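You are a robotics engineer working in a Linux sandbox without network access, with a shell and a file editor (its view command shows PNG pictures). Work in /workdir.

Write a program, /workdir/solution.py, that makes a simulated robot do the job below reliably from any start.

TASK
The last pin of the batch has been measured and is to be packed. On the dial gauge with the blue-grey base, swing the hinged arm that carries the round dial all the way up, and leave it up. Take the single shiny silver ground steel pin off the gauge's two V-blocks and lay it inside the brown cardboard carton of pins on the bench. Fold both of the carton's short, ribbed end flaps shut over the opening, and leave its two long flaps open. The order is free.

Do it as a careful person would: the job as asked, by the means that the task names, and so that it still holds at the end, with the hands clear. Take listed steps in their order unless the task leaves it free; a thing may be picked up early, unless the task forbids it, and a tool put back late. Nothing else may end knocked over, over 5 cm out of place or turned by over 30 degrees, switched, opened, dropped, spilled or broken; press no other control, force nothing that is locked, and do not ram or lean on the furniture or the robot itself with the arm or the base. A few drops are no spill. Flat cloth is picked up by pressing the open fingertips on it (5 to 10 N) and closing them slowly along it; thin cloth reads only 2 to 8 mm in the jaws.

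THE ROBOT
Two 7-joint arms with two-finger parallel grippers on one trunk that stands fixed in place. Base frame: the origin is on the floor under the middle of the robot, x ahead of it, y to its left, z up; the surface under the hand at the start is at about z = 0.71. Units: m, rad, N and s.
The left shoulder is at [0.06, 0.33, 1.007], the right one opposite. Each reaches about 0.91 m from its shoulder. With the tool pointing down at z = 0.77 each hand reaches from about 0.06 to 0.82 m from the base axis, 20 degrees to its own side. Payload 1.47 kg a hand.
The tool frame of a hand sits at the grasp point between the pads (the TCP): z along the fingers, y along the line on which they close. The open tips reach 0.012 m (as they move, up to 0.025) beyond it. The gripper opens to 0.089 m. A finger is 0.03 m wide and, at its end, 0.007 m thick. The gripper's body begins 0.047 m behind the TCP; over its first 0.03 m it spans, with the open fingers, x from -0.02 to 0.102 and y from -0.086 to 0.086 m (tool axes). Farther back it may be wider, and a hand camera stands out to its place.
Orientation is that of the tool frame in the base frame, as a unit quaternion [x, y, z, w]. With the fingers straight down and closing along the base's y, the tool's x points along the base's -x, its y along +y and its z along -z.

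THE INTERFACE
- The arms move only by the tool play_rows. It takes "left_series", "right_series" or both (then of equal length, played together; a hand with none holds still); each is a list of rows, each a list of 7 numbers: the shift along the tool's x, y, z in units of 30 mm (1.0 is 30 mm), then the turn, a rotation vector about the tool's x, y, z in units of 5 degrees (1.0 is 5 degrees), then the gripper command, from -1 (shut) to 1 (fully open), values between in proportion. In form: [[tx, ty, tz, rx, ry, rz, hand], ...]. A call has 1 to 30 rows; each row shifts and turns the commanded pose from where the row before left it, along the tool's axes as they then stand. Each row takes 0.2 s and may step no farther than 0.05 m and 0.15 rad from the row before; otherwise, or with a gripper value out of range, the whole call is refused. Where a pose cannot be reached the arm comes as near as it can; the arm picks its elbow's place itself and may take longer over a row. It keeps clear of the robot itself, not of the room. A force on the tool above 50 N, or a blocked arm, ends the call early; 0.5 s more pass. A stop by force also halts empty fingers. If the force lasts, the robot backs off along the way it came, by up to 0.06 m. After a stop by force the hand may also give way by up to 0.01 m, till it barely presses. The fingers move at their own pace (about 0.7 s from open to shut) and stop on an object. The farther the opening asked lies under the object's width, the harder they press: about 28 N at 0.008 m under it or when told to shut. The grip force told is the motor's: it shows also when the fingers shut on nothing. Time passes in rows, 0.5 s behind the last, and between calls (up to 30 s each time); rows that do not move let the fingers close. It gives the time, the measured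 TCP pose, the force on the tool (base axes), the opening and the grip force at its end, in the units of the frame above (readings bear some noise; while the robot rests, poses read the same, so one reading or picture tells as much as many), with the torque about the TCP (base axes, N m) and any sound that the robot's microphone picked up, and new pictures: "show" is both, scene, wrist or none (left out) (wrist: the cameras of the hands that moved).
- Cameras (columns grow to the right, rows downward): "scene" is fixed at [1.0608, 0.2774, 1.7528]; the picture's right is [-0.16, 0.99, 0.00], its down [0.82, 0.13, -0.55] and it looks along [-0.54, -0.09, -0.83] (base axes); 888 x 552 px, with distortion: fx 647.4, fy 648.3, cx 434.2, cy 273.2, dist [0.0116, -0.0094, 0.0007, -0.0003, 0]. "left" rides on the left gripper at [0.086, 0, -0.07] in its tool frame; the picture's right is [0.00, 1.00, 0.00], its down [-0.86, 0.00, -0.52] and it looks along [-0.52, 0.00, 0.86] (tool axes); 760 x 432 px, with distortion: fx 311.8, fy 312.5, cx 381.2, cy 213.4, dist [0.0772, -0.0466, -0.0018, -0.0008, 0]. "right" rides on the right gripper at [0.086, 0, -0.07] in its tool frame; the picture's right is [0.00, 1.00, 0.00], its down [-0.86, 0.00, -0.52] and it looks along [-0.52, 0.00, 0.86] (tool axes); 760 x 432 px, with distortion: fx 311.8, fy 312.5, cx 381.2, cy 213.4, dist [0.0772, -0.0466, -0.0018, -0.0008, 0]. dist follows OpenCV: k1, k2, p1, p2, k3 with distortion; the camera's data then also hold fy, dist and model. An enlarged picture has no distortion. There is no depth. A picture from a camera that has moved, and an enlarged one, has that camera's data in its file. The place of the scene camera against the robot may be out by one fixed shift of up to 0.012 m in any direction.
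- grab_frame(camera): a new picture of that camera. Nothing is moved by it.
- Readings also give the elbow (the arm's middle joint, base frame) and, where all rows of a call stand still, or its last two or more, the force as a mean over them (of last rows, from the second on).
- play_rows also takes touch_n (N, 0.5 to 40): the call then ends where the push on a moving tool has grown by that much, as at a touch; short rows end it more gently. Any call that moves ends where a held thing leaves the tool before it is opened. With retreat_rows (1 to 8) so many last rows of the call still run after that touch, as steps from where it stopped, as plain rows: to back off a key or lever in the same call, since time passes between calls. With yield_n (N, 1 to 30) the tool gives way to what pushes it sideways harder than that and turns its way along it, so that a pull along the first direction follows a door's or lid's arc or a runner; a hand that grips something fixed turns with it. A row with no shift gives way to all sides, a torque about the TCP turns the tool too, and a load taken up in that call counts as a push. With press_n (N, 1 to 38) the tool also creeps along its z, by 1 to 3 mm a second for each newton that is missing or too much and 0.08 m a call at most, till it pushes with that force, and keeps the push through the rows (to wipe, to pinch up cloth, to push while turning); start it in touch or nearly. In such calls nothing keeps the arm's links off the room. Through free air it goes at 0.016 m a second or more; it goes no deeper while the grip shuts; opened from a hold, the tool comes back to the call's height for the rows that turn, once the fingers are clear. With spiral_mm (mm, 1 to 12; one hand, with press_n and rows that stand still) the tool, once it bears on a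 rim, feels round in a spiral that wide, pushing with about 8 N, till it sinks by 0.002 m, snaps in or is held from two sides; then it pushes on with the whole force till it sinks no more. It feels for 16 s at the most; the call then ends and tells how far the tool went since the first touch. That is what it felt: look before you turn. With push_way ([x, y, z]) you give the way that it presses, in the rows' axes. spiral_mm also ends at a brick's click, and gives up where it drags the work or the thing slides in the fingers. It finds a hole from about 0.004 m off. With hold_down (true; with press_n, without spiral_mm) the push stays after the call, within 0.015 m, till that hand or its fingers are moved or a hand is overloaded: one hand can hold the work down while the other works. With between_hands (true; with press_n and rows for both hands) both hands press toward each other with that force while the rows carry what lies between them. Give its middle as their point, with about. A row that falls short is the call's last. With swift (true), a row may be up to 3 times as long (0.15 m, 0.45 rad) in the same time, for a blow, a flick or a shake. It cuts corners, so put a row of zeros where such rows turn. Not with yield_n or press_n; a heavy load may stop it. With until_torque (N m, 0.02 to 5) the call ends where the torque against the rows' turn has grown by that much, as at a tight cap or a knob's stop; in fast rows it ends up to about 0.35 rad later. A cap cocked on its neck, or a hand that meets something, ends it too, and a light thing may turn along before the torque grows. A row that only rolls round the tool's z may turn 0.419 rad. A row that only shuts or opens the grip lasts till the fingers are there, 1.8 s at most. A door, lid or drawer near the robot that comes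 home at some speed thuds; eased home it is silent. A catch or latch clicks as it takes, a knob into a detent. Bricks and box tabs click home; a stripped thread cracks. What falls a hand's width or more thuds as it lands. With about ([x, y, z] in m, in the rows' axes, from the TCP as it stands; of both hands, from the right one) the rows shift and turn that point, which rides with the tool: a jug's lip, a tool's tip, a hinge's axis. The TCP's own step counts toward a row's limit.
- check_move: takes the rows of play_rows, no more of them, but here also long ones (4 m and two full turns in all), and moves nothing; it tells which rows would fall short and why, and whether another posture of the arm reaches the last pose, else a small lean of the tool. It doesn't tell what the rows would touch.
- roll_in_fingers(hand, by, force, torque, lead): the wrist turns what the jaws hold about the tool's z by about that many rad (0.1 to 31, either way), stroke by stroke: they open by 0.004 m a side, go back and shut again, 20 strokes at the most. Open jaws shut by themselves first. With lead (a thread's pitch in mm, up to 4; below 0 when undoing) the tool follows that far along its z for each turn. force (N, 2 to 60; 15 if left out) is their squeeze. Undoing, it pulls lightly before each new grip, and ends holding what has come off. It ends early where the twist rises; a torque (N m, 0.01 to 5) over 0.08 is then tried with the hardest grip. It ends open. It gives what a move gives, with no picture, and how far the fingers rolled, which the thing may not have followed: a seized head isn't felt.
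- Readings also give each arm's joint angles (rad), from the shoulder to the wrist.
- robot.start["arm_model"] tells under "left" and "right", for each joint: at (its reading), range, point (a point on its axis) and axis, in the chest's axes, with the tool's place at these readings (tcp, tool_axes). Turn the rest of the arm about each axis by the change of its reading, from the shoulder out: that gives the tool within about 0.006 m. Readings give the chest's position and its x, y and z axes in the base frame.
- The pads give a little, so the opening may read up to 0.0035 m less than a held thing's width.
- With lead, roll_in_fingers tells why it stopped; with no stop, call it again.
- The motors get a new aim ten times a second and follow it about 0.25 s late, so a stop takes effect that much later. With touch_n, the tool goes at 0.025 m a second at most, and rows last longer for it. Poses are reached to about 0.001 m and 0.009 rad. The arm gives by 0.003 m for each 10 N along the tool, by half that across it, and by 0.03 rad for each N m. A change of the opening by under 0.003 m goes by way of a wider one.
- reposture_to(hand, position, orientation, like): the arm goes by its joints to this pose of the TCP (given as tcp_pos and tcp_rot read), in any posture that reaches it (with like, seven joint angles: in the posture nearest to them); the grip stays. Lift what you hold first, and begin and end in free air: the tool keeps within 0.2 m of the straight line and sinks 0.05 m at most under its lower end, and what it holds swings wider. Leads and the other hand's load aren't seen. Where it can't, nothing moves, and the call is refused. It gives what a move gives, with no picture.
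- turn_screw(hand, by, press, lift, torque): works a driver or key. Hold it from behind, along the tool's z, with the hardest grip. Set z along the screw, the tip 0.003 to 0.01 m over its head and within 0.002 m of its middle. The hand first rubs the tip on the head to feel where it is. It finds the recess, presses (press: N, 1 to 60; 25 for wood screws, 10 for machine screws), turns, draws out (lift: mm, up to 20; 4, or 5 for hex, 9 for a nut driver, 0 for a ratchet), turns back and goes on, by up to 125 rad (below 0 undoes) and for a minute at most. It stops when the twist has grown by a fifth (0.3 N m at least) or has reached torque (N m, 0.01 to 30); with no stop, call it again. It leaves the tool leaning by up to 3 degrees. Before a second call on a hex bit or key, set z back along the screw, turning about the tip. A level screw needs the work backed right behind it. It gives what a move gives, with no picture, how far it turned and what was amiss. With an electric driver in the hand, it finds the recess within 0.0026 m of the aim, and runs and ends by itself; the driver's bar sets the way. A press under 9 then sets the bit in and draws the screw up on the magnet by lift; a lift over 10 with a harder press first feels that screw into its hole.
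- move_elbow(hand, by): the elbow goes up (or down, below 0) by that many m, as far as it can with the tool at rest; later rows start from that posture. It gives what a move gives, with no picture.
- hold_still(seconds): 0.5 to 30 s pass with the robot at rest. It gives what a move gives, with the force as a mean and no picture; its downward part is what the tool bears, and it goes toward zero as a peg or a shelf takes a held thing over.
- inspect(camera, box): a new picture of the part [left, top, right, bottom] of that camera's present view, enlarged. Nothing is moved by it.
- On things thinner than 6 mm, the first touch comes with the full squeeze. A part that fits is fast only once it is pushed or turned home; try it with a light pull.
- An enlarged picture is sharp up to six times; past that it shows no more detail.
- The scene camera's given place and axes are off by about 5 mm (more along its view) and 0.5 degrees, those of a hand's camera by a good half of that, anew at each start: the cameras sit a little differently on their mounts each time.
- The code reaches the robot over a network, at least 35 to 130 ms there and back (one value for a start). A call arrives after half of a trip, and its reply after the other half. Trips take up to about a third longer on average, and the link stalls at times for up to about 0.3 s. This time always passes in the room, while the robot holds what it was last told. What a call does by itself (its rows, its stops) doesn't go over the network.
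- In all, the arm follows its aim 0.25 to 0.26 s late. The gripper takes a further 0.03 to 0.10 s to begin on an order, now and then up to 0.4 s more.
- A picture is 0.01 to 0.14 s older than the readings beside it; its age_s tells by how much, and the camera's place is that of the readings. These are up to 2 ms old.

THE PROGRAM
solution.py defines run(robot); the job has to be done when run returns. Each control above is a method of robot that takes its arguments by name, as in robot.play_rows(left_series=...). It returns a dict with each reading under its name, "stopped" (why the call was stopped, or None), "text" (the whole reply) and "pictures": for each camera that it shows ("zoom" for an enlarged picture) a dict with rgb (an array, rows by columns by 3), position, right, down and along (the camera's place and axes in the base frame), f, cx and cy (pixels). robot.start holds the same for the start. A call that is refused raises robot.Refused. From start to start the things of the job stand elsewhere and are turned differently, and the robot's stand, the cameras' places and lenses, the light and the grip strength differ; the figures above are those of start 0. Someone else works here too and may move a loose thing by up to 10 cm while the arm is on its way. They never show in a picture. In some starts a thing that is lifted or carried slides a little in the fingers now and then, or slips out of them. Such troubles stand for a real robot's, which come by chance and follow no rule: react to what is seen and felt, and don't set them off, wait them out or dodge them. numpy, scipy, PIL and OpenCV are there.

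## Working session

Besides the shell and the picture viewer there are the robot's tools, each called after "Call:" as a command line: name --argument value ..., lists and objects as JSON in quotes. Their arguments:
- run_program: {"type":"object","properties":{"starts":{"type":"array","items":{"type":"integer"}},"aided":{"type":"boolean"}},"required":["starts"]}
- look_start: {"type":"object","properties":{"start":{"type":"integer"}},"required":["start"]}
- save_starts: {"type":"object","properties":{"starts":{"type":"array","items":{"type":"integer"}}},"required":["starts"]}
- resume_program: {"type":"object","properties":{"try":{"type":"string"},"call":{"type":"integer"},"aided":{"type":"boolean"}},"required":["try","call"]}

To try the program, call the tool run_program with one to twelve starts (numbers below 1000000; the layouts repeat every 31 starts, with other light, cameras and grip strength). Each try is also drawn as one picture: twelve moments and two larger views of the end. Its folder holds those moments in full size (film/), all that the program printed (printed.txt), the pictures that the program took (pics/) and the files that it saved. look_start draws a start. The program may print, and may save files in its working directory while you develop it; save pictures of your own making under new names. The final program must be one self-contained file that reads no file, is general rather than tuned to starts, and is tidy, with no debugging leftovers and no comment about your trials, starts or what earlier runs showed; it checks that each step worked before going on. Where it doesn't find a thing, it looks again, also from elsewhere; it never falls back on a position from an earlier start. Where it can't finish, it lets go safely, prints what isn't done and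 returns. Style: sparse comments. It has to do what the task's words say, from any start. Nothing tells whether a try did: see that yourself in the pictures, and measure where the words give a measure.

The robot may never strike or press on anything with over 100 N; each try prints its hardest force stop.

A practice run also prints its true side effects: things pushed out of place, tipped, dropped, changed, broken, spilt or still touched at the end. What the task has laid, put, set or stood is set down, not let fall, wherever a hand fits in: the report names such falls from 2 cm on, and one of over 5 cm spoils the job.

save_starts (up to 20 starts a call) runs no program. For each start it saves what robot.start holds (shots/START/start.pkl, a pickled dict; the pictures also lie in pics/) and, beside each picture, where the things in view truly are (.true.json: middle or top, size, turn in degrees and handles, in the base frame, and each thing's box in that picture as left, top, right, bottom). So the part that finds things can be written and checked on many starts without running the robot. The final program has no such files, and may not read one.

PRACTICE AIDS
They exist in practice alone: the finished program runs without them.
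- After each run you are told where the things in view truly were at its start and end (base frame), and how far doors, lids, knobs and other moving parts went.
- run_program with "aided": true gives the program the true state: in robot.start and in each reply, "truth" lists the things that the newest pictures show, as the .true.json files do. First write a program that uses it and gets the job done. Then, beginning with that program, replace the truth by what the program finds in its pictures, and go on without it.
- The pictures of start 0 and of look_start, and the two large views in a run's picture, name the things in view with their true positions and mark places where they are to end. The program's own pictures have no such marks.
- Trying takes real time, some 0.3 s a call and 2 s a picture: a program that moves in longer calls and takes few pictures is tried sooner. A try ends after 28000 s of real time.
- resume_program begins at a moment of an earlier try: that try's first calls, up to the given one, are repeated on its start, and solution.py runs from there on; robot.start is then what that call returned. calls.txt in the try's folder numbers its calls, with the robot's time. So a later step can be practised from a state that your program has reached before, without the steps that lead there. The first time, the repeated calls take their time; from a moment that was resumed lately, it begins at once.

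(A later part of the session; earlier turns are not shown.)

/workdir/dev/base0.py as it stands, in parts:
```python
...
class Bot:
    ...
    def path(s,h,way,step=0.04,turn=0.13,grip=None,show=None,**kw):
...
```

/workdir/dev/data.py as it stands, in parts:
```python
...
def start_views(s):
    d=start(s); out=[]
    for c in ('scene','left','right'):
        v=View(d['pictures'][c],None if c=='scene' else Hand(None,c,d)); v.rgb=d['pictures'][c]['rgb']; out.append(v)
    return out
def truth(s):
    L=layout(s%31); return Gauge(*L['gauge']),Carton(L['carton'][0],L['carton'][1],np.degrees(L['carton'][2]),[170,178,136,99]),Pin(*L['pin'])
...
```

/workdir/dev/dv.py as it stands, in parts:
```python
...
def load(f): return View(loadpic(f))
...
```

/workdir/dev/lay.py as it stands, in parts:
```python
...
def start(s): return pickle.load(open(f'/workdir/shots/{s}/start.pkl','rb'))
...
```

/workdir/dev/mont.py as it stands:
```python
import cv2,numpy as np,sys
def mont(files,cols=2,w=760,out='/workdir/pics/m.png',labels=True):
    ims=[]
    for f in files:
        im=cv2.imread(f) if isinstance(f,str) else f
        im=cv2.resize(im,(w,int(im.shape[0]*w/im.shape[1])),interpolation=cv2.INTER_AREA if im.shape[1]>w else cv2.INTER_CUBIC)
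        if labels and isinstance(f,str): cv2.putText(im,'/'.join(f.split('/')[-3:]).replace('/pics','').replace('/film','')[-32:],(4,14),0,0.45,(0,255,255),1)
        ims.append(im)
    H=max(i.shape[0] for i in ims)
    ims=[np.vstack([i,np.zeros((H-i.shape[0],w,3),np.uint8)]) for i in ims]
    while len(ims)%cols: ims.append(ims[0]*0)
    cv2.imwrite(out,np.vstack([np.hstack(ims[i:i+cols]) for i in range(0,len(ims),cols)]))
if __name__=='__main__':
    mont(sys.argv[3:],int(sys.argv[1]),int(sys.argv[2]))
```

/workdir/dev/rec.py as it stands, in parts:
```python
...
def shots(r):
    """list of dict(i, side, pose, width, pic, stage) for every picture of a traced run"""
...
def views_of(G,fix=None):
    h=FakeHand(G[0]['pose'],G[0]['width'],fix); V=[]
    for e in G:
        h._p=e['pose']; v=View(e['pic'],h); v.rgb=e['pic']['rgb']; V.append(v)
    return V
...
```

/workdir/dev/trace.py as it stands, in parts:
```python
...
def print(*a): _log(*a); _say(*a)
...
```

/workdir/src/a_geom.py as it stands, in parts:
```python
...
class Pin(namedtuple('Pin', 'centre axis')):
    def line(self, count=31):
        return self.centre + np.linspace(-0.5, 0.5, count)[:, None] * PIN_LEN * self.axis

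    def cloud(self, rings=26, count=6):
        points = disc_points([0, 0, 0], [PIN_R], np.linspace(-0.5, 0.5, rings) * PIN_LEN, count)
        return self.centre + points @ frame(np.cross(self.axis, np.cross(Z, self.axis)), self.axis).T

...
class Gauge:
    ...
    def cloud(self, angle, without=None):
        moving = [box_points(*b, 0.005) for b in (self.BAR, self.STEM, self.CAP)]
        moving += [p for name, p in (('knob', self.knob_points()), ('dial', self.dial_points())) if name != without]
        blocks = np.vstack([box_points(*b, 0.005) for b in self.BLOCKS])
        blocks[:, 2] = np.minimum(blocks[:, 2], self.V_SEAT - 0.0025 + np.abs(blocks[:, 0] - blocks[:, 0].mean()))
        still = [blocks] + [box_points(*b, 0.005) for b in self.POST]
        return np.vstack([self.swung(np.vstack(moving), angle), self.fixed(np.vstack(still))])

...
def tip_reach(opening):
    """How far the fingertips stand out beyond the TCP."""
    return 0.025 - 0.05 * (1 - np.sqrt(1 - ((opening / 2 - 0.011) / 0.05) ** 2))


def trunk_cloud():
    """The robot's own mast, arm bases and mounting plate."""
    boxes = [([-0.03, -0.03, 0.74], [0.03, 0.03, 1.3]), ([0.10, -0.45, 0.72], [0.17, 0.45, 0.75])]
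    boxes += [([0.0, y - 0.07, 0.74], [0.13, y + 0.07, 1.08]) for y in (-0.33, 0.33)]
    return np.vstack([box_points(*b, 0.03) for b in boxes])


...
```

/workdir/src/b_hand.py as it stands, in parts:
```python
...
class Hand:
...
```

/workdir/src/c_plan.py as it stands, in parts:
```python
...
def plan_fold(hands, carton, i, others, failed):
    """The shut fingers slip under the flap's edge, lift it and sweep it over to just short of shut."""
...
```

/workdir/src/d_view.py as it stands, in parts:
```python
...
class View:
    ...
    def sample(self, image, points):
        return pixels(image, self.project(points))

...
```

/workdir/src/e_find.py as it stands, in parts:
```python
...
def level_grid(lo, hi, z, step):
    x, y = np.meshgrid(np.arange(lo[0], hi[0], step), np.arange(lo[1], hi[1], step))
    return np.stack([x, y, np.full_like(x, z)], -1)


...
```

```bash
cd /workdir; ls runs/012_start103 runs/012_start103/pics | head -60; cat > /tmp/x.py <<'E'
import sys; sys.path.insert(0,'/workdir/dev')
from rec import *
st,REC=pickle.load(open('/workdir/runs/012_start103/rec.pkl','rb'))
for i in list(range(62,70))+list(range(78,85))+list(range(108,120)):
    n,k,rep=REC[i]
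    print(i+1,n,{a:(len(b) if isinstance(b,list) else b) for a,b in k.items()},rep.get('right_tcp_pos'),rep.get('right_ft_force'),rep.get('right_ft_torque'),rep.get('stopped') and 'STOP')
E
python3 /tmp/x.py; python3 -c "
import json
for t in json.load(open('/workdir/shots/10/pics/000_scene.true.json'))['things']: print({k:v for k,v in t.items() if k!='box'})
"
```

```text
runs/012_start103:
calls.txt
film
film.png
out.txt
pics
printed.txt
rec.pkl
solution.py

runs/012_start103/pics:
000_left.json
000_left.png
000_right.json
000_right.png
000_scene.json
000_scene.png
004_right.json
004_right.png
006_right.json
006_right.png
010_left.json
010_left.png
012_left.json
012_left.png
015_left.json
015_left.png
032_left.json
032_left.png
035_left.json
035_left.png
037_left.json
037_left.png
043_left.json
043_left.png
062_left.json
062_left.png
064_left.json
064_left.png
076_right.json
076_right.png
078_right.json
078_right.png
082_right.json
082_right.png
094_right.json
094_right.png
096_right.json
096_right.png
100_right.json
100_right.png
113_right.json
113_right.png
115_right.json
115_right.png
119_right.json
119_right.png
131_right.json
131_right.png
133_right.json
63 reposture_to {'hand': 'right', 'position': 3, 'like': 7, 'orientation': 4} [0.7102, -0.2728, 1.0003] [-0.5, 0.9, 0.5] [-0.04, 0.0, 0.06] None
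64 grab_frame {'camera': 'right'} None None None None
65 play_rows {'right_series': 30, 'touch_n': 4} [0.7103, -0.2742, 0.8596] [0.1, -0.3, 0.0] [0.04, 0.02, 0.01] None
66 play_rows {'right_series': 5, 'touch_n': 4} [0.7099, -0.2744, 0.8354] [0.5, -0.6, -0.4] [0.0, 0.03, 0.02] None
67 play_rows {'right_series': 11, 'touch_n': 4} [0.7111, -0.2621, 0.8302] [-0.5, 0.6, 0.3] [0.0, 0.02, 0.0] STOP
68 play_rows {'right_series': 8, 'touch_n': 4} [0.712, -0.2475, 0.8324] [0.2, 0.9, 0.1] [-0.02, -0.02, 0.0] STOP
69 play_rows {'right_series': 29} [0.7098, -0.2737, 1.0016] [0.9, 0.2, -0.2] [0.03, -0.02, -0.02] None
70 hold_still {'seconds': 0.8} [0.7098, -0.2736, 1.0009] [-0.2, -0.9, -0.9] [0.02, 0.0, 0.02] None
79 grab_frame {'camera': 'right'} None None None None
80 play_rows {'right_series': 30, 'touch_n': 4} [0.7108, -0.2733, 0.8618] [0.3, 0.0, 0.0] [-0.03, -0.01, -0.03] None
81 play_rows {'right_series': 5, 'touch_n': 4} [0.7101, -0.2732, 0.839] [-0.7, -0.1, 0.5] [0.0, -0.03, 0.02] None
82 play_rows {'right_series': 11, 'touch_n': 4} [0.7132, -0.2488, 0.8266] [0.1, -0.1, 0.7] [-0.03, 0.0, 0.03] STOP
83 play_rows {'right_series': 5, 'touch_n': 4} [0.7134, -0.2353, 0.828] [0.0, 0.0, 0.6] [0.02, 0.03, 0.0] STOP
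84 play_rows {'right_series': 30} [0.7102, -0.275, 0.9923] [-1.6, 0.0, 0.8] [-0.01, 0.02, -0.02] None
85 play_rows {'right_series': 1} [0.7093, -0.2748, 0.9994] [-0.1, -1.2, 0.3] [0.04, -0.01, -0.01] None
109 reposture_to {'hand': 'right', 'position': 3, 'like': 7, 'orientation': 4} [0.7119, -0.2742, 0.9999] [-0.1, 0.3, -0.4] [0.02, -0.02, 0.02] None
110 grab_frame {'camera': 'right'} None None None None
111 play_rows {'right_series': 30, 'touch_n': 4} [0.7119, -0.2737, 0.8535] [0.4, -0.1, 0.3] [0.01, -0.01, 0.01] None
112 play_rows {'right_series': 2, 'touch_n': 4} [0.7117, -0.2729, 0.8437] [-0.1, -0.1, 0.5] [0.01, -0.01, 0.0] None
113 play_rows {'right_series': 11, 'touch_n': 4} [0.7156, -0.2293, 0.8212] [0.2, -1.2, 0.1] [0.0, 0.0, 0.01] STOP
114 play_rows {'right_series': 1, 'touch_n': 4} [0.7167, -0.2272, 0.8236] [0.8, -0.7, -0.7] [0.01, 0.01, -0.02] None
115 play_rows {'right_series': 30, 'touch_n': 6} [0.6608, -0.1828, 0.9126] [0.0, -0.4, -0.1] [-0.02, 0.02, 0.0] None
116 play_rows {'right_series': 30, 'touch_n': 6} [0.5718, -0.1221, 0.8675] [0.1, -0.1, 0.4] [0.03, 0.03, -0.04] None
117 play_rows {'right_series': 2, 'touch_n': 6} [0.5684, -0.1209, 0.8591] [0.3, 0.2, 0.0] [0.03, -0.01, -0.04] None
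118 play_rows {'right_series': 6, 'touch_n': 3} [0.5683, -0.1221, 0.8487] [-0.4, 0.4, -0.1] [0.02, 0.01, -0.02] None
119 play_rows {'right_series': 30, 'touch_n': 3} [0.5685, -0.1223, 0.8435] [-0.6, -1.0, 2.0] [-0.01, 0.0, 0.02] STOP
120 play_rows {'right_series': 3} [0.5687, -0.1218, 0.8726] [0.2, -1.2, 0.4] [0.0, -0.01, -0.02] None
{'name': 'comparator arm', 'centre': [0.668, 0.47, 0.833], 'handles': [[0.718, 0.47, 0.794]], 'moves': 'turns', 'axis': [0.0, -1.0, 0.0], 'pivot': [0.585, 0.47, 0.792], 'now': -0.0, 'shut_open': [0.0, 100.0]}
{'name': 'ground steel pin', 'centre': [0.622, 0.442, 0.738], 'size': [0.15, 0.012, 0.012], 'yaw': -107.0, 'tilt': 0, 'foot_top_z': [0.732, 0.744]}
{'name': 'pin carton', 'top': [0.494, -0.115, 0.714], 'size': [0.282, 0.164], 'yaw': 174.0}
{'name': 'pin carton outer short flap', 'centre': [0.689, -0.136, 0.827], 'handles': [[0.728, -0.14, 0.833]], 'moves': 'turns', 'axis': [0.11, 0.99, 0.0], 'pivot': [0.638, -0.131, 0.818], 'now': 170.2, 'shut_open': [0.0, 140.0]}
{'name': 'pin carton inner short flap', 'centre': [0.299, -0.094, 0.819], 'handles': [[0.259, -0.089, 0.821]], 'moves': 'turns', 'axis': [-0.11, -0.99, 0.0], 'pivot': [0.35, -0.099, 0.818], 'now': 178.2, 'shut_open': [0.0, 140.0]}
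{'name': 'pin carton taped flap', 'centre': [0.507, 0.002, 0.852], 'handles': [[0.509, 0.025, 0.875]], 'moves': 'turns', 'axis': [-0.99, 0.11, 0.0], 'pivot': [0.503, -0.03, 0.822], 'now': 136.2, 'shut_open': [0.0, 140.0]}
{'name': 'pin carton plain flap', 'centre': [0.484, -0.207, 0.866], 'handles': [[0.483, -0.212, 0.898]], 'moves': 'turns', 'axis': [0.99, -0.11, 0.0], 'pivot': [0.485, -0.2, 0.822], 'now': 99.0, 'shut_open': [0.0, 140.0]}
{'name': 'degreaser spray bottle trigger', 'centre': [0.45, 0.821, 0.89], 'handles': [[0.447, 0.815, 0.885]], 'moves': 'turns', 'axis': [0.94, -0.34, 0.0], 'pivot': [0.451, 0.825, 0.913], 'now': -0.0, 'shut_open': [0.0, 20.0]}
{'name': 'pin carton', 'centre': [0.494, -0.115, 0.765], 'size': [0.292, 0.174, 0.11], 'yaw': 174.0, 'tilt': 0, 'foot_top_z': [0.71, 0.82]}
{'name': 'oil tin', 'centre': [0.47, 0.72, 0.745], 'size': [0.08, 0.08, 0.07], 'yaw': -90.0, 'tilt': 0, 'foot_top_z': [0.71, 0.78]}
{'name': 'degreaser spray bottle', 'centre': [0.46, 0.85, 0.822], 'size': [0.099, 0.052, 0.225], 'yaw': 70.0, 'tilt': 0, 'foot_top_z': [0.71, 0.935]}
{'name': 'unground steel pin', 'centre': [0.494, -0.11, 0.73], 'size': [0.15, 0.012, 0.012], 'yaw': -92.0, 'tilt': 0, 'foot_top_z': [0.724, 0.736]}
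{'name': 'unground steel pin', 'centre': [0.507, -0.11, 0.73], 'size': [0.15, 0.012, 0.012], 'yaw': -92.0, 'tilt': 2, 'foot_top_z': [0.724, 0.736]}
{'name': 'unground steel pin', 'centre': [0.482, -0.108, 0.73], 'size': [0.15, 0.012, 0.012], 'yaw': -92.0, 'tilt': 2, 'foot_top_z': [0.724, 0.736]}
{'name': 'unground steel pin', 'centre': [0.519, -0.112, 0.73], 'size': [0.15, 0.012, 0.012], 'yaw': -92.0, 'tilt': 0, 'foot_top_z': [0.724, 0.736]}
{'name': 'unground steel pin', 'centre': [0.532, -0.114, 0.73], 'size': [0.15, 0.012, 0.012], 'yaw': -92.0, 'tilt': 0, 'foot_top_z': [0.724, 0.736]}
```

```bash
cd /workdir; python3 dev/mont.py 2 760 runs/012_start103/pics/000_scene.png runs/012_start103/pics/082_right.png runs/012_start103/pics/078_right.png runs/012_start103/pics/119_right.png
```

```text
(no output)
```

View /workdir/pics/m.png

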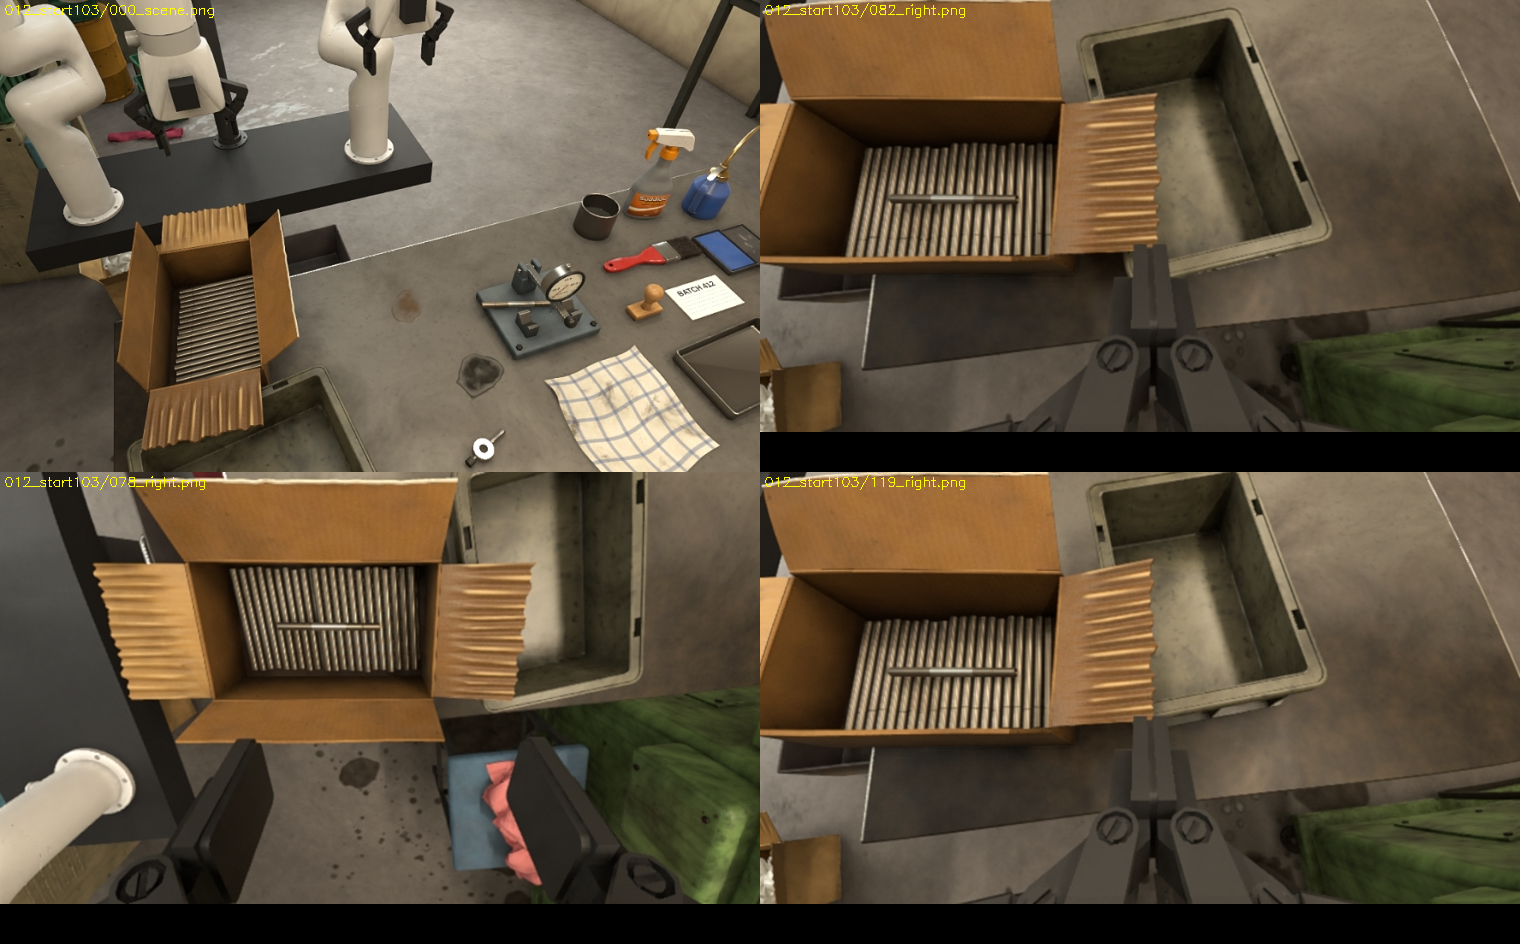

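```bash
cd /workdir; cat dev/data.py; cat dev/mont.py; grep -l -i crate shots/*/pics/*.true.json | head; python3 - <<'E'
import json,glob,collections
C=collections.Counter()
for f in glob.glob('/workdir/shots/*/pics/*.true.json'):
    for t in json.load(open(f))['things']: C[t['name']]+=1
print(C)
E
```

```text
import pickle,glob,os,re,json,numpy as np,cv2,sys
sys.path.insert(0,'/workdir/dev')
from mont import mont
from lay import layout,start
RUNS=sorted(os.path.dirname(f) for f in glob.glob('/workdir/runs/*/log.pkl'))
def log(r): return pickle.load(open(r+'/log.pkl','rb'))
def num(r): return int(re.search(r'start(\d+)',r).group(1))
def bgr(p): return np.ascontiguousarray(p['rgb'][...,::-1])
np.set_printoptions(precision=4,suppress=True,linewidth=170)
def source(*fs):
    return '\n'.join(open(f'/workdir/src/{f}').read() for f in sorted(os.listdir('/workdir/src')) if f.endswith('.py') and f[0] in 'abcdefg')
exec(compile(source(),'src','exec'))
class FakeHand:
    def __init__(s,pose,width,fix=None): s._p,s._w,s.camera_fix,s.held=pose,width,fix,(Pin(np.array([0,0,.02]),X) if .009<width<.015 else None)
    def pose(s): return s._p
    def width(s): return s._w
def view(e,key='pic',fix=None):
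    v=View(e[key],FakeHand(e['pose'],e['width'],fix) if e['side']!='scene' else None); v.rgb=e[key]['rgb']; return v
def start_views(s):
    d=start(s); out=[]
    for c in ('scene','left','right'):
        v=View(d['pictures'][c],None if c=='scene' else Hand(None,c,d)); v.rgb=d['pictures'][c]['rgb']; out.append(v)
    return out
def truth(s):
    L=layout(s%31); return Gauge(*L['gauge']),Carton(L['carton'][0],L['carton'][1],np.degrees(L['carton'][2]),[170,178,136,99]),Pin(*L['pin'])
def jet(a,lo,hi): return cv2.applyColorMap((255*np.clip((a-lo)/(hi-lo),0,1)).astype(np.uint8),cv2.COLORMAP_JET)
def overlay(v,signal,solids,hiding,reach,spacing,k=2,base=None):
    im=cv2.resize((255*(v.rgb[...,::-1]/255.)**.8).astype(np.uint8) if base is None else base,None,fx=k,fy=k,interpolation=cv2.INTER_CUBIC)
    w,n=outline(v,solids,spacing/2); f=lambda p:tuple(np.rint((p+.5)*k-.5).astype(int).tolist())
    for p in v.project(w@np.vstack(solids)): cv2.circle(im,f(p),1,(255,255,0),-1)
    e=match_edges(v,signal,solids,hiding,reach,spacing)
    for p in e.found: cv2.circle(im,f(p),2,(255,0,255),-1)
    return im
def state(e,s,last):
    for x in e['truth']: last[x['name']+('_top' if 'top' in x else '')]=x
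    T=last; g=Gauge(*T['comparator arm']['pivot'][:2],0)
    o=np.array(T['pin carton outer short flap']['pivot']); i=np.array(T['pin carton inner short flap']['pivot'])
    c=Carton(*((o+i)/2)[:2],np.degrees(np.arctan2(*(i-o)[1::-1])),[T['pin carton %s flap'%k]['now'] for k in('outer short','inner short','taped','plain')])
    p=T['ground steel pin']; return g,T['comparator arm']['now'],c,Pin(np.array(p['centre']),heading(p['yaw']))
def entries(r):
    last=dict(layout(num(r)%31)['T']); out=[]
    for e in log(r):
        e['gauge'],e['arm'],e['carton'],e['pin']=state(e,0,last); out.append(e)
    return out
import cv2,numpy as np,sys
def mont(files,cols=2,w=760,out='/workdir/pics/m.png',labels=True):
    ims=[]
    for f in files:
        im=cv2.imread(f) if isinstance(f,str) else f
        im=cv2.resize(im,(w,int(im.shape[0]*w/im.shape[1])),interpolation=cv2.INTER_AREA if im.shape[1]>w else cv2.INTER_CUBIC)
        if labels and isinstance(f,str): cv2.putText(im,'/'.join(f.split('/')[-3:]).replace('/pics','').replace('/film','')[-32:],(4,14),0,0.45,(0,255,255),1)
        ims.append(im)
    H=max(i.shape[0] for i in ims)
    ims=[np.vstack([i,np.zeros((H-i.shape[0],w,3),np.uint8)]) for i in ims]
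    while len(ims)%cols: ims.append(ims[0]*0)
    cv2.imwrite(out,np.vstack([np.hstack(ims[i:i+cols]) for i in range(0,len(ims),cols)]))
if __name__=='__main__':
    mont(sys.argv[3:],int(sys.argv[1]),int(sys.argv[2]))
Counter({'unground steel pin': 492, 'pin carton': 171, 'comparator arm': 93, 'ground steel pin': 93, 'pin carton outer short flap': 93, 'pin carton inner short flap': 93, 'pin carton taped flap': 93, 'pin carton plain flap': 93, 'degreaser spray bottle trigger': 69, 'degreaser spray bottle': 54, 'oil tin': 45, 'oil can': 6, 'paint brush': 6})
```

```bash
cd /workdir; python3 dev/tplan.py 2>&1 | cut -c1-200
```

```text
0: l 0.044 | 13 l w34 x-12 f2 z-1.00 gap10 e6  | 10 l w27 x-24 f2 z-1.00 gap8 e6  | l0 | r0 3.8s
1: l 0.044 | 17 l w34 x0 f0 z-1.00 gap19 e0  | none | r0 | l0 1.9s
2: l 0.044 | 7 l w22 x36 f0 z-0.87 gap4 e0  | l0 | r0 1.9s
3: l 0.044 | 12 l w34 x-12 f2 z-1.00 gap14 e30  | 11 l w34 x-24 f2 z-1.00 gap11 e30  | l30 | r0 4.6s
4: l 0.089 | 1 l w22 x-12 f2 z-0.99 gap7 e39  | none | r0 | l0 5.3s
5: l 0.044 | 17 l w34 x0 f0 z-1.00 gap19 e0  | none | l0 | r0 1.9s
6: l 0.044 | 12 l w27 x0 f2 z-1.00 gap7 e6  | none | r0 | l0 3.0s
7: l 0.089 | 13 l w34 x0 f2 z-1.00 gap13 e6  | 12 l w34 x-12 f2 z-1.00 gap14 e30  | l0 | r0 4.6s
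8: l 0.044 | 14 l w27 x12 f0 z-1.00 gap7 e0  | 7 l w22 x24 f0 z-1.00 gap1 e0  | l0 | r0 3.8s
9: l 0.089 | 2 r w22 x12 f2 z-0.99 gap5 e25  | 12 r w34 x0 f2 z-1.00 gap15 e25  | r96 | r30 8.0s
10: l 0.044 | 13 l w34 x0 f2 z-1.00 gap12 e6  | 13 l w34 x0 f2 z-1.00 gap11 e30  | r-90 | l-90 5.2s
11: l 0.044 | 17 l w34 x0 f0 z-1.00 gap19 e0  | none | r0 | l0 2.1s
12: l 0.044 | 17 l w34 x0 f0 z-1.00 gap19 e0  | none | r0 | l0 1.9s
13: l 0.044 | 14 l w27 x-6 f0 z-1.00 gap8 e1  | none | l0 | r0 2.9s
14: l 0.044 | 17 l w34 x0 f0 z-1.00 gap19 e0  | none | r0 | l0 1.9s
15: l 0.044 | 17 l w34 x0 f0 z-1.00 gap19 e0  | none | l0 | r0 2.2s
16: l 0.089 | 11 l w34 x-12 f2 z-1.00 gap9 e31  | -1 l w22 x-12 f2 z-0.99 gap3 e31  | r-30 | l0 4.2s
17: l 0.044 | 17 l w34 x0 f0 z-1.00 gap19 e0  | none | l0 | r0 2.2s
18: l 0.044 | 17 l w34 x0 f0 z-1.00 gap19 e0  | none | l0 | r0 2.2s
19: l 0.044 | 17 l w34 x0 f0 z-1.00 gap19 e0  | none | l0 | r0 1.9s
20: l 0.044 | 10 l w22 x0 f0 z-1.00 gap3 e14  | none | l0 | r0 2.9s
21: l 0.089 | 8 l w34 x0 f2 z-1.00 gap10 e14 RELAY | 8 l w34 x12 f2 z-1.00 gap13 e30 RELAY | l0 | r-30 9.1s
22: l 0.044 | 13 l w34 x0 f2 z-1.00 gap10 e0  | 12 l w34 x-12 f2 z-1.00 gap11 e30  | l0 | r0 4.2s
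23: l 0.044 | 12 l w34 x-12 f2 z-1.00 gap10 e30  | 5 l w22 x-12 f2 z-1.00 gap3 e30  | r-30 | l0 3.8s
24: l 0.089 | 9 l w27 x30 f0 z-1.00 gap5 e0  | -1 l w22 x36 f0 z-0.99 gap4 e0  | l0 | r0 8.7s
25: l 0.044 | 12 l w34 x-12 f2 z-1.00 gap10 e2  | 10 l w34 x-12 f2 z-1.00 gap8 e30  | r0 | l0 4.8s
26: l 0.044 | 17 l w34 x0 f0 z-1.00 gap19 e0  | none | l30 | r0 2.1s
27: l 0.044 | 12 l w34 x-12 f2 z-1.00 gap12 e6  | none | r0 | l0 2.8s
28: l 0.044 | 17 l w34 x0 f0 z-1.00 gap19 e0  | none | l0 | r0 2.0s
29: l 0.044 | 17 l w34 x0 f0 z-1.00 gap19 e0  | none | r0 | l0 1.9s
30: l 0.044 | 12 l w34 x-24 f1 z-1.00 gap9 e0  | 2 l w22 x-24 f1 z-0.99 gap7 e0  | r0 | l0 6.7s
```

```bash
cd /workdir; cat > dev/tcrate.py <<'E'
from data import *
ims=[]
for s in range(31):
    g,c,pin=truth(s); d=start(s); hands=[Hand(None,h,d) for h in('left','right')]
    v=start_views(s)[0]
    grid=level_grid([0.15,-0.55],[1.0,0.45],0.805,0.0028)
    im=np.stack([v.sample(np.float32(v.rgb[...,k]),grid) for k in (2,1,0)],-1); im=np.ascontiguousarray((255*(im/255)**.7).astype(np.uint8))
    f=lambda p:(int((p[0]-.15)/.0028),int((p[1]+.55)/.0028))
    for i in (0,1):
        F=plan_fold(hands,c,i,np.vstack([g.cloud(100),trunk_cloud()]),[])
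        P=[p+tip_reach(0)*R[:,2] for p,R in F.approach[-2:]]
        cv2.line(im,f(P[0]),f(P[1]),(0,0,255) if i==0 else (255,0,0),2); c.angles[i]=0
    cv2.putText(im,str(s),(4,18),0,.7,(0,255,255),2); ims.append(im)
mont(ims[:16],6,304,out='/workdir/pics/m.png'); mont(ims[16:],5,304,out='/workdir/pics/m2.png')
E
cd dev; python3 tcrate.py
```

```text
(no output)
```

View /workdir/pics/m.png

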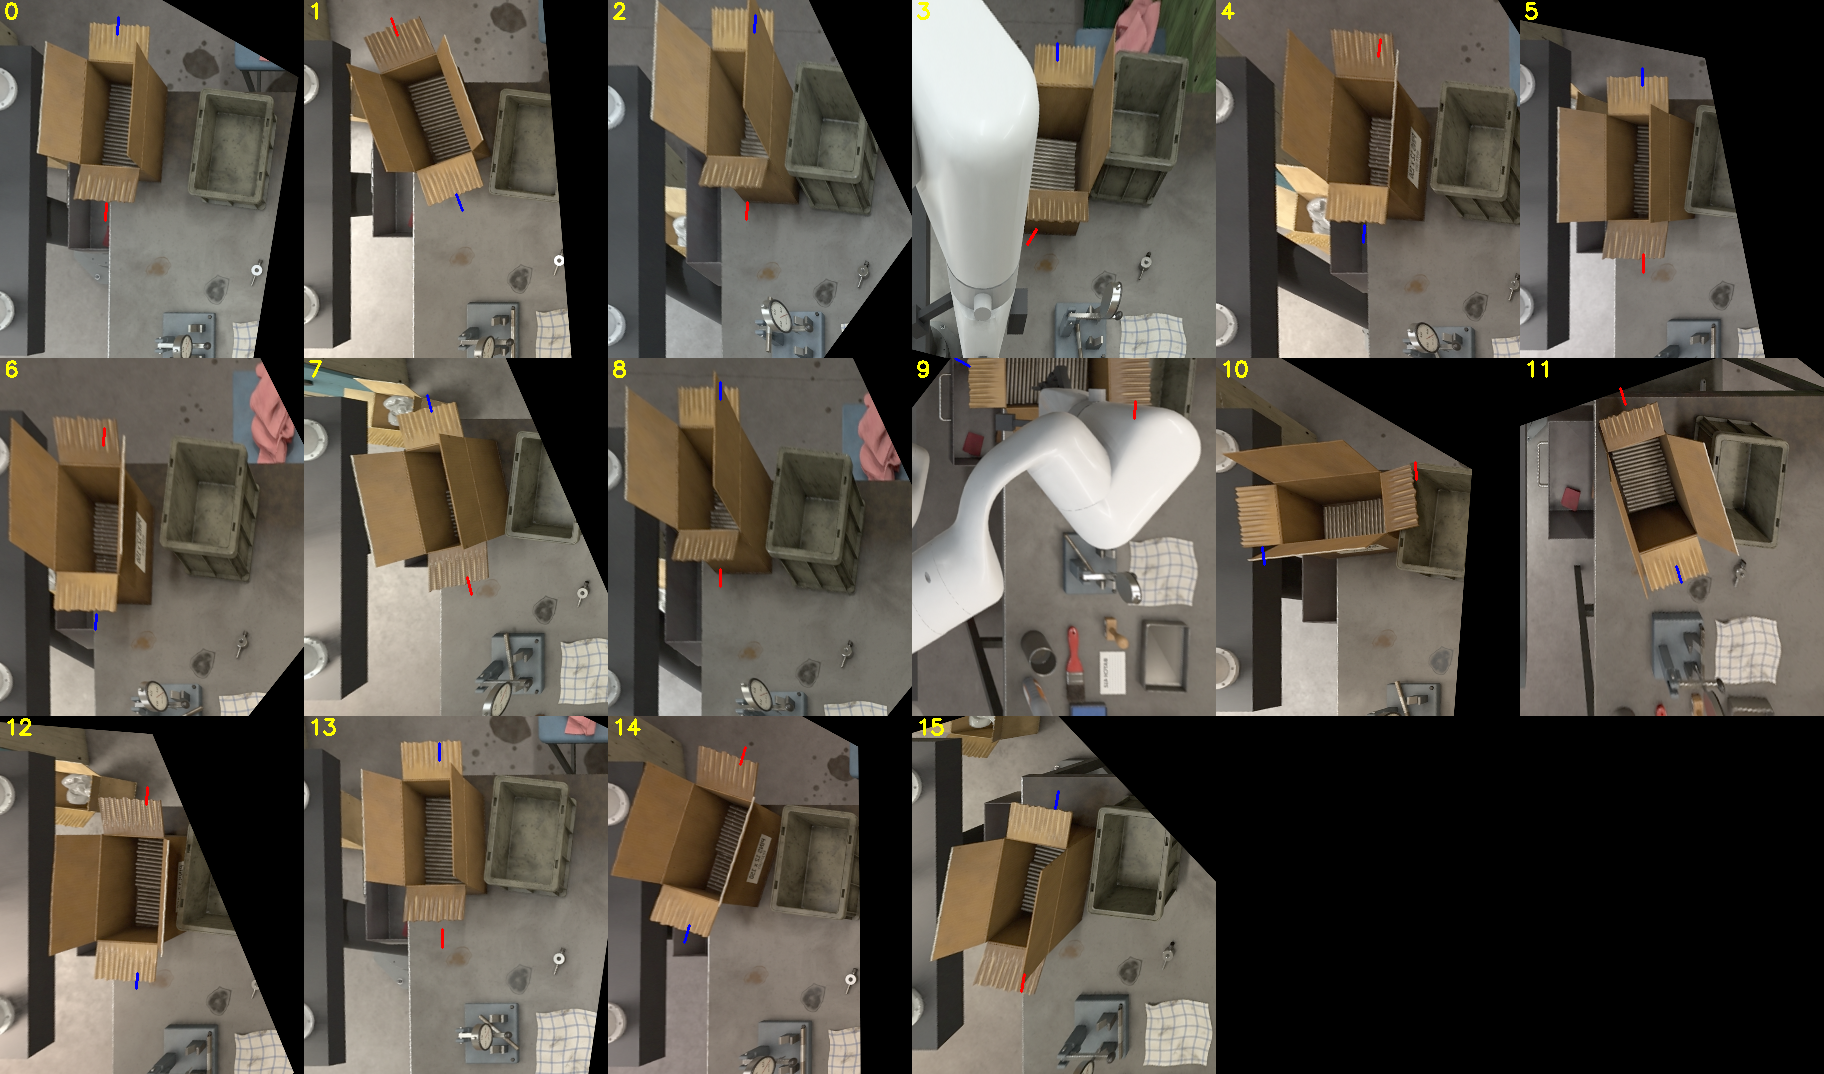

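View /workdir/pics/m2.png

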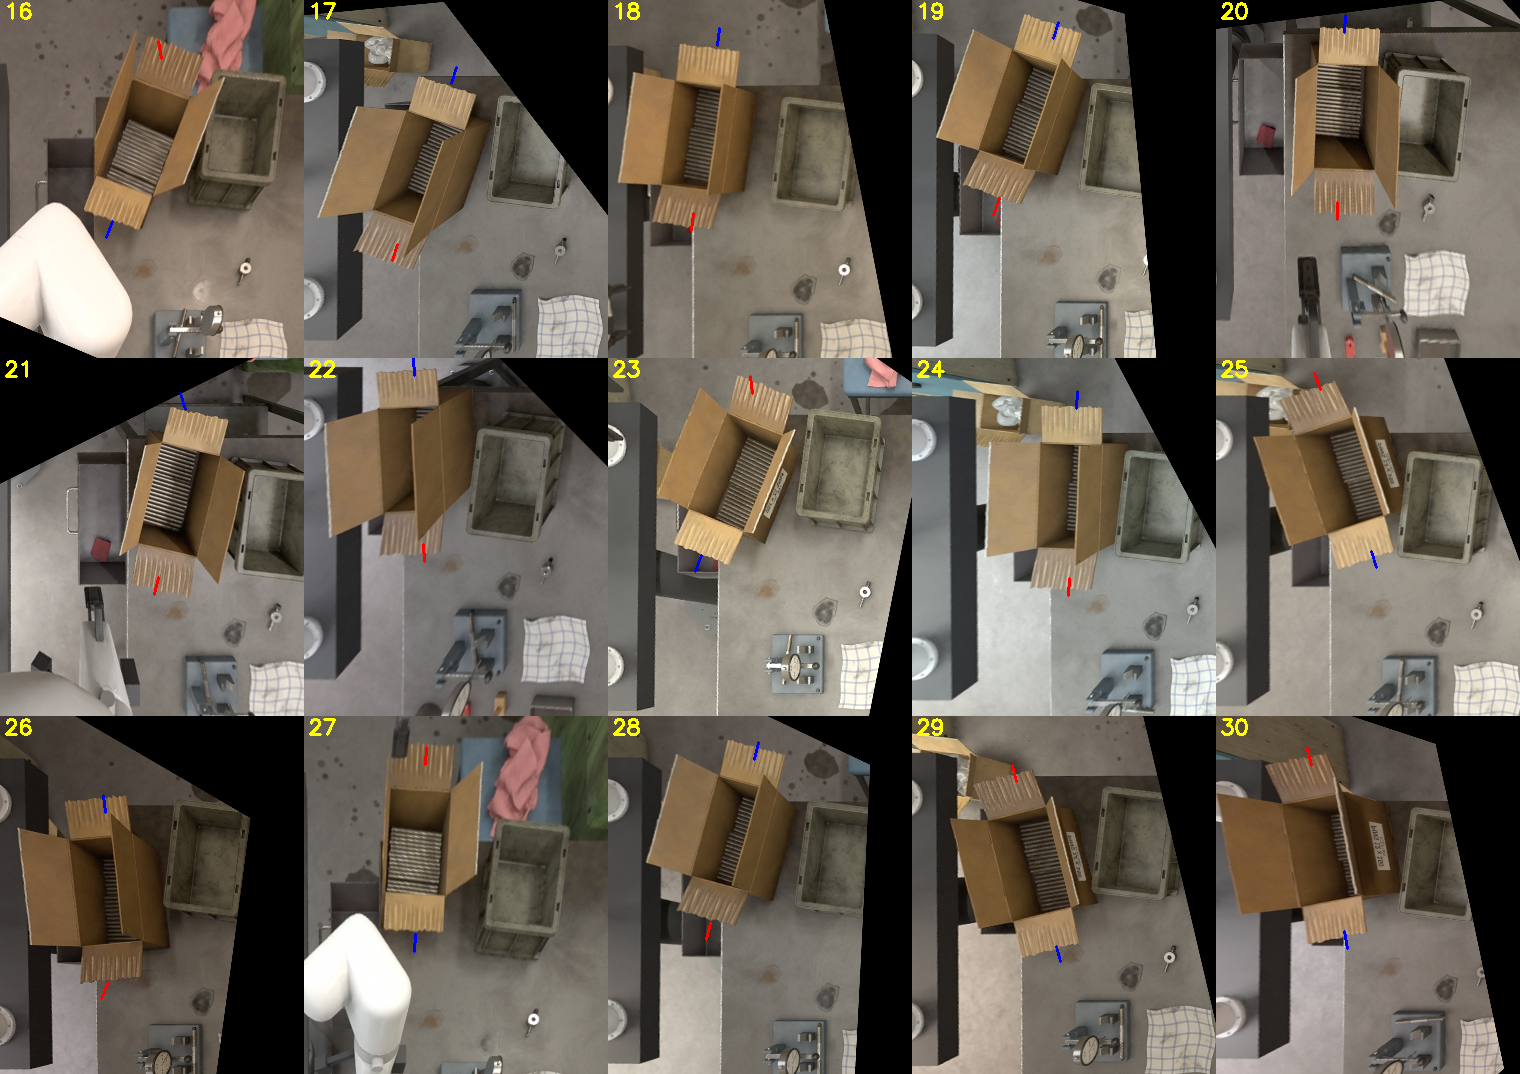

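```bash
cd /workdir; cat > /tmp/x.py <<'E'
import sys; sys.path.insert(0,'/workdir/dev')
from rec import *
r='/workdir/runs/012_start103'
E=[e for e in shots(r) if e['side']=='right']
print([(e['i'],e['stage']) for e in E])
V=views_of(E[:5])
ims=[]
for z in (0.79,0.80,0.81,0.82):
    grid=level_grid([0.62,-0.32],[0.92,0.12],z,0.0008)
    im=np.stack([V[k].sample(np.float32(V[k].rgb[...,1]),grid) for k in (1,3,4)],-1)
    ims.append((255*(im/255)**.6).astype(np.uint8))
mont(ims,4,375)
for v in V: print(v.position)
E
python3 /tmp/x.py
```

```text
[(2, (0, 'look_at_carton')), (4, (0, 'look_at_carton')), (58, (56, 'look_at_carton')), (60, (56, 'look_at_carton')), (63, (61, 'fold')), (73, (71, 'look_at_carton')), (75, (71, 'look_at_carton')), (78, (76, 'fold')), (89, (87, 'look_at_carton')), (91, (87, 'look_at_carton')), (94, (92, 'fold')), (104, (102, 'look_at_carton')), (106, (102, 'look_at_carton')), (109, (107, 'fold')), (123, (120, 'look_at_carton')), (125, (120, 'look_at_carton')), (142, (139, 'look_at_carton')), (144, (139, 'look_at_carton'))]
[ 0.4266 -0.0401  1.2067]
[ 0.5858 -0.0597  1.2062]
[ 0.4213 -0.0368  1.2064]
[ 0.5796 -0.0543  1.2067]
[ 0.7108 -0.2683  1.1106]
```

View /workdir/pics/m.png

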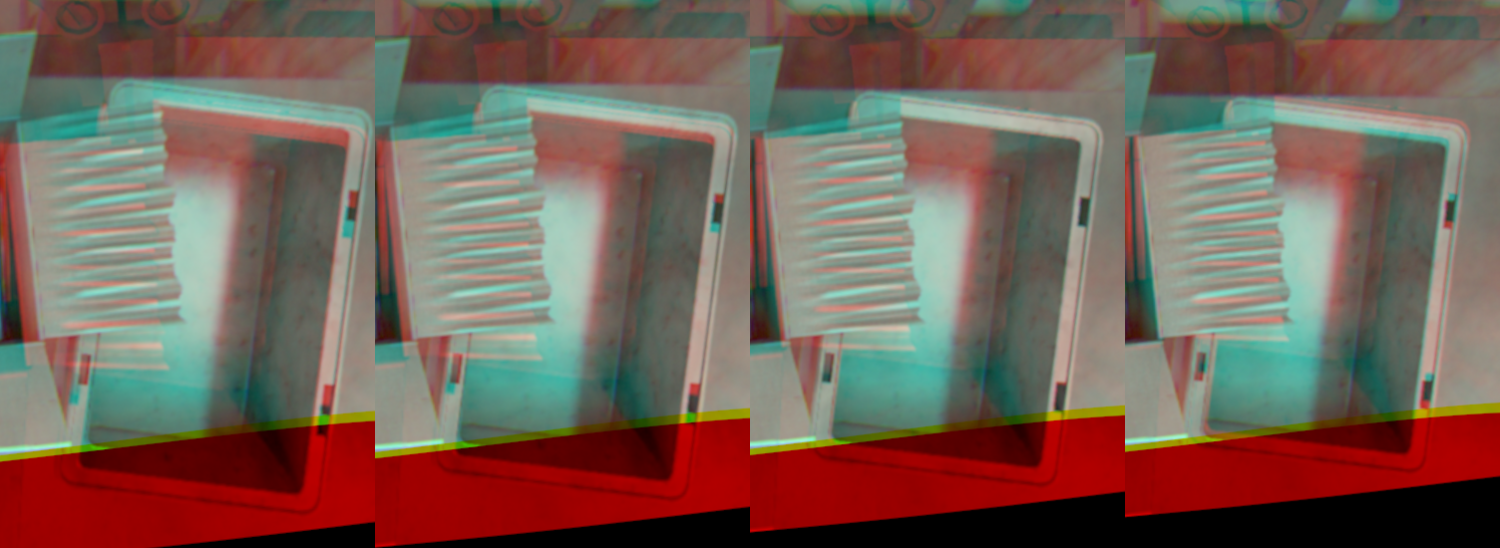

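```bash
cd /workdir
grep -vE "flap_angle" runs/012_start114/out.txt | cut -c1-200 | head -70; grep -vE "flap_angle" runs/012_start102/out.txt | cut -c1-200 | tail -22
```

```text
find_carton -> (Carton([  0.6449  -0.1671 102.0528] [168. 173. 139. 100.]), 0.479)
look_at_carton @0
    find_carton -> (Carton([  0.6441  -0.1673 283.1305] [169. 176. 137. 101.]), 0.873)
  read_carton -> (Carton([  0.6424  -0.168  283.1032] [172. 177. 135. 101.]), 0.894)
look_at_gauge @5
  fit_gauge -> Fit([0.7339 0.4692 0.0624] share 0.92)
  find_pin -> Pin([0.7659 0.4462 0.738 ] yaw 80.5 tilt 0.0)
  fit_gauge -> Fit([0.7339 0.4692 0.0594] share 0.95)
  find_pin -> Pin([0.7659 0.4462 0.738 ] yaw 80.5 tilt 0.0)
plan_grasp -> Grasp(left w0.034 strokes 2 held [0.024 0.    0.02 ] score 0.0110)
plan_grasp -> Grasp(left w0.034 strokes 2 held [ 0.   -0.    0.02] score 0.0084)
plan_swing -> Swing(left 0.089)
swing @12
  ! @19 t52.8 stopped in row 7 (left hand): the force on the tool changed by as much as was asked; the c [] at [0.6673, 0.4696, 0.8791] w 0.0715
look_at_gauge @21
  fit_gauge -> Fit([ 0.7338  0.469  -0.0069] share 0.93)
  find_pin -> Pin([0.7656 0.4459 0.738 ] yaw 80.5 tilt 0.0)
  fit_gauge -> Fit([0.7338 0.469  0.0008] share 0.95)
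  find_pin -> Pin([0.7656 0.4459 0.738 ] yaw 80.5 tilt 0.0)
pick @28
  plan_grasp -> Grasp(left w0.034 strokes 2 held [-0.   -0.    0.02] score 0.0085)
  check_pin -> (Pin([0.7651 0.4473 0.738 ] yaw 80.5 tilt -0.0), 0.979)
set_down @45
  lower @49
    ! @52 t128.8 stopped in row 10 (left hand): the force on the tool changed by as much as was asked; the  [] at [0.7336, 0.1439, 0.7365] w 0.0122
search_pin @55
  find_pin -> Pin([0.7309 0.1432 0.716 ] yaw 0.2 tilt -0.0)
pick @62
  plan_grasp -> Grasp(left w0.034 strokes 0 held [-0.006  0.     0.021] score 0.0105)
  check_pin -> (Pin([0.7306 0.1426 0.716 ] yaw 0.1 tilt -0.0), 0.907)
look_at_carton @71
  read_carton -> (Carton([  0.6484  -0.1682 283.1427] [173. 178. 136. 100.]), 0.878)
set_down @73
  lower @77
    ! @80 t189.8 stopped in row 9 (left hand): the force on the tool changed by as much as was asked; the c [] at [0.6845, 0.1938, 0.7409] w 0.0118
search_pin @83
  find_pin -> Pin([0.6824 0.1929 0.716 ] yaw 0.2 tilt -0.0)
pick @90
  plan_grasp -> Grasp(left w0.034 strokes 0 held [ 0.    -0.     0.022] score 0.0110)
  check_pin -> (Pin([0.6822 0.192  0.716 ] yaw 0.2 tilt -0.0), 0.926)
look_at_carton @99
  read_carton -> (Carton([  0.6483  -0.1684 283.1466] [172. 178. 135. 100.]), 0.872)
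check_carton -> (Carton([  0.6485  -0.1674 283.3044] [172. 178. 137.  98.]), 0.803)
lower @103
  ! @106 t253.5 stopped in row 9 (left hand): the force on the tool changed by as much as was asked; the c [] at [0.6391, -0.1265, 0.7661] w 0.0118
look_at_carton @109
  read_carton -> (Carton([  0.6423  -0.1686 283.0297] [173. 177. 135. 101.]), 0.880)
pin_lies_in -> True
plan_fold -> Fold(0, 'left', 0)
fold @114
  check_carton -> (Carton([  0.6497  -0.1667 283.4052] [169. 177. 136. 100.]), 0.923)
  ! @126 t302.2 stopped in row 17 (left hand): the force on the tool changed by as much as was asked; the  ['heard: thud'] at [0.6255, -0.099, 0.8441] w 0.0
look_at_carton @127
  read_carton -> (Carton([  0.643   -0.1679 283.0128] [  0. 178. 136. 100.]), 0.971)
plan_fold -> Fold(1, 'right', -30)
fold @133
  check_carton -> (Carton([  0.6491  -0.1693 282.9819] [ -0. 175. 136.  95.]), 0.694)
  ! @144 t350.2 stopped in row 17 (right hand): the force on the tool changed by as much as was asked; the [] at [0.6573, -0.2377, 0.8435] w 0.0003
look_at_carton @145
  read_carton -> (Carton([  0.6423  -0.1683 282.9965] [  0.   0. 135. 100.]), 0.957)
look_at_gauge @151
  fit_gauge -> Fit([0.7337 0.469  0.0545] share 0.96)
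withdraw @159
  back_off @159
Done: arm up, pin packed, short flaps shut.
time [378.6] cpu 40
look_at_gauge @55
  fit_gauge -> Fit([ 0.6336  0.0704 -0.2516] share 1.00)
plan_fold -> Fold(0, 'right', 96)
fold @62
  check_carton -> (Carton([  0.5474  -0.4904 178.9787] [166. 179. 133.  95.]), 0.867)
  ! @74 t179.1 stopped in row 18 (right hand): the force on the tool changed by as much as was asked; the ['heard: thud'] at [0.6149, -0.4958, 0.8436] w 0.0
look_at_carton @75
    find_carton -> (Carton([  0.5458  -0.4939 179.006 ] [ -0. 179. 133.  99.]), 0.751)
  read_carton -> (Carton([  0.5458  -0.4937 179.0319] [  0. 179. 133.  99.]), 0.757)
plan_fold -> Fold(1, 'right', 30)
fold @81
  check_carton -> (Carton([  0.5477  -0.5027 178.6384] [  0. 178. 135.  98.]), 0.944)
  ! @92 t227.3 stopped in row 15 (right hand): the force on the tool changed by as much as was asked; the ['heard: thud'] at [0.4728, -0.4935, 0.8434] w 0.0
look_at_carton @93
    find_carton -> (Carton([  0.5474  -0.4933 178.8361] [  0.  -0. 133.  99.]), 0.763)
  read_carton -> (Carton([  0.5474  -0.4933 178.8361] [  0.  -0. 133.  99.]), 0.763)
look_at_gauge @99
  fit_gauge -> Fit([ 0.6336  0.0704 -0.2827] share 1.00)
withdraw @106
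  back_off @106
Done: arm up, pin packed, short flaps shut.
time [256.5] cpu 26
```

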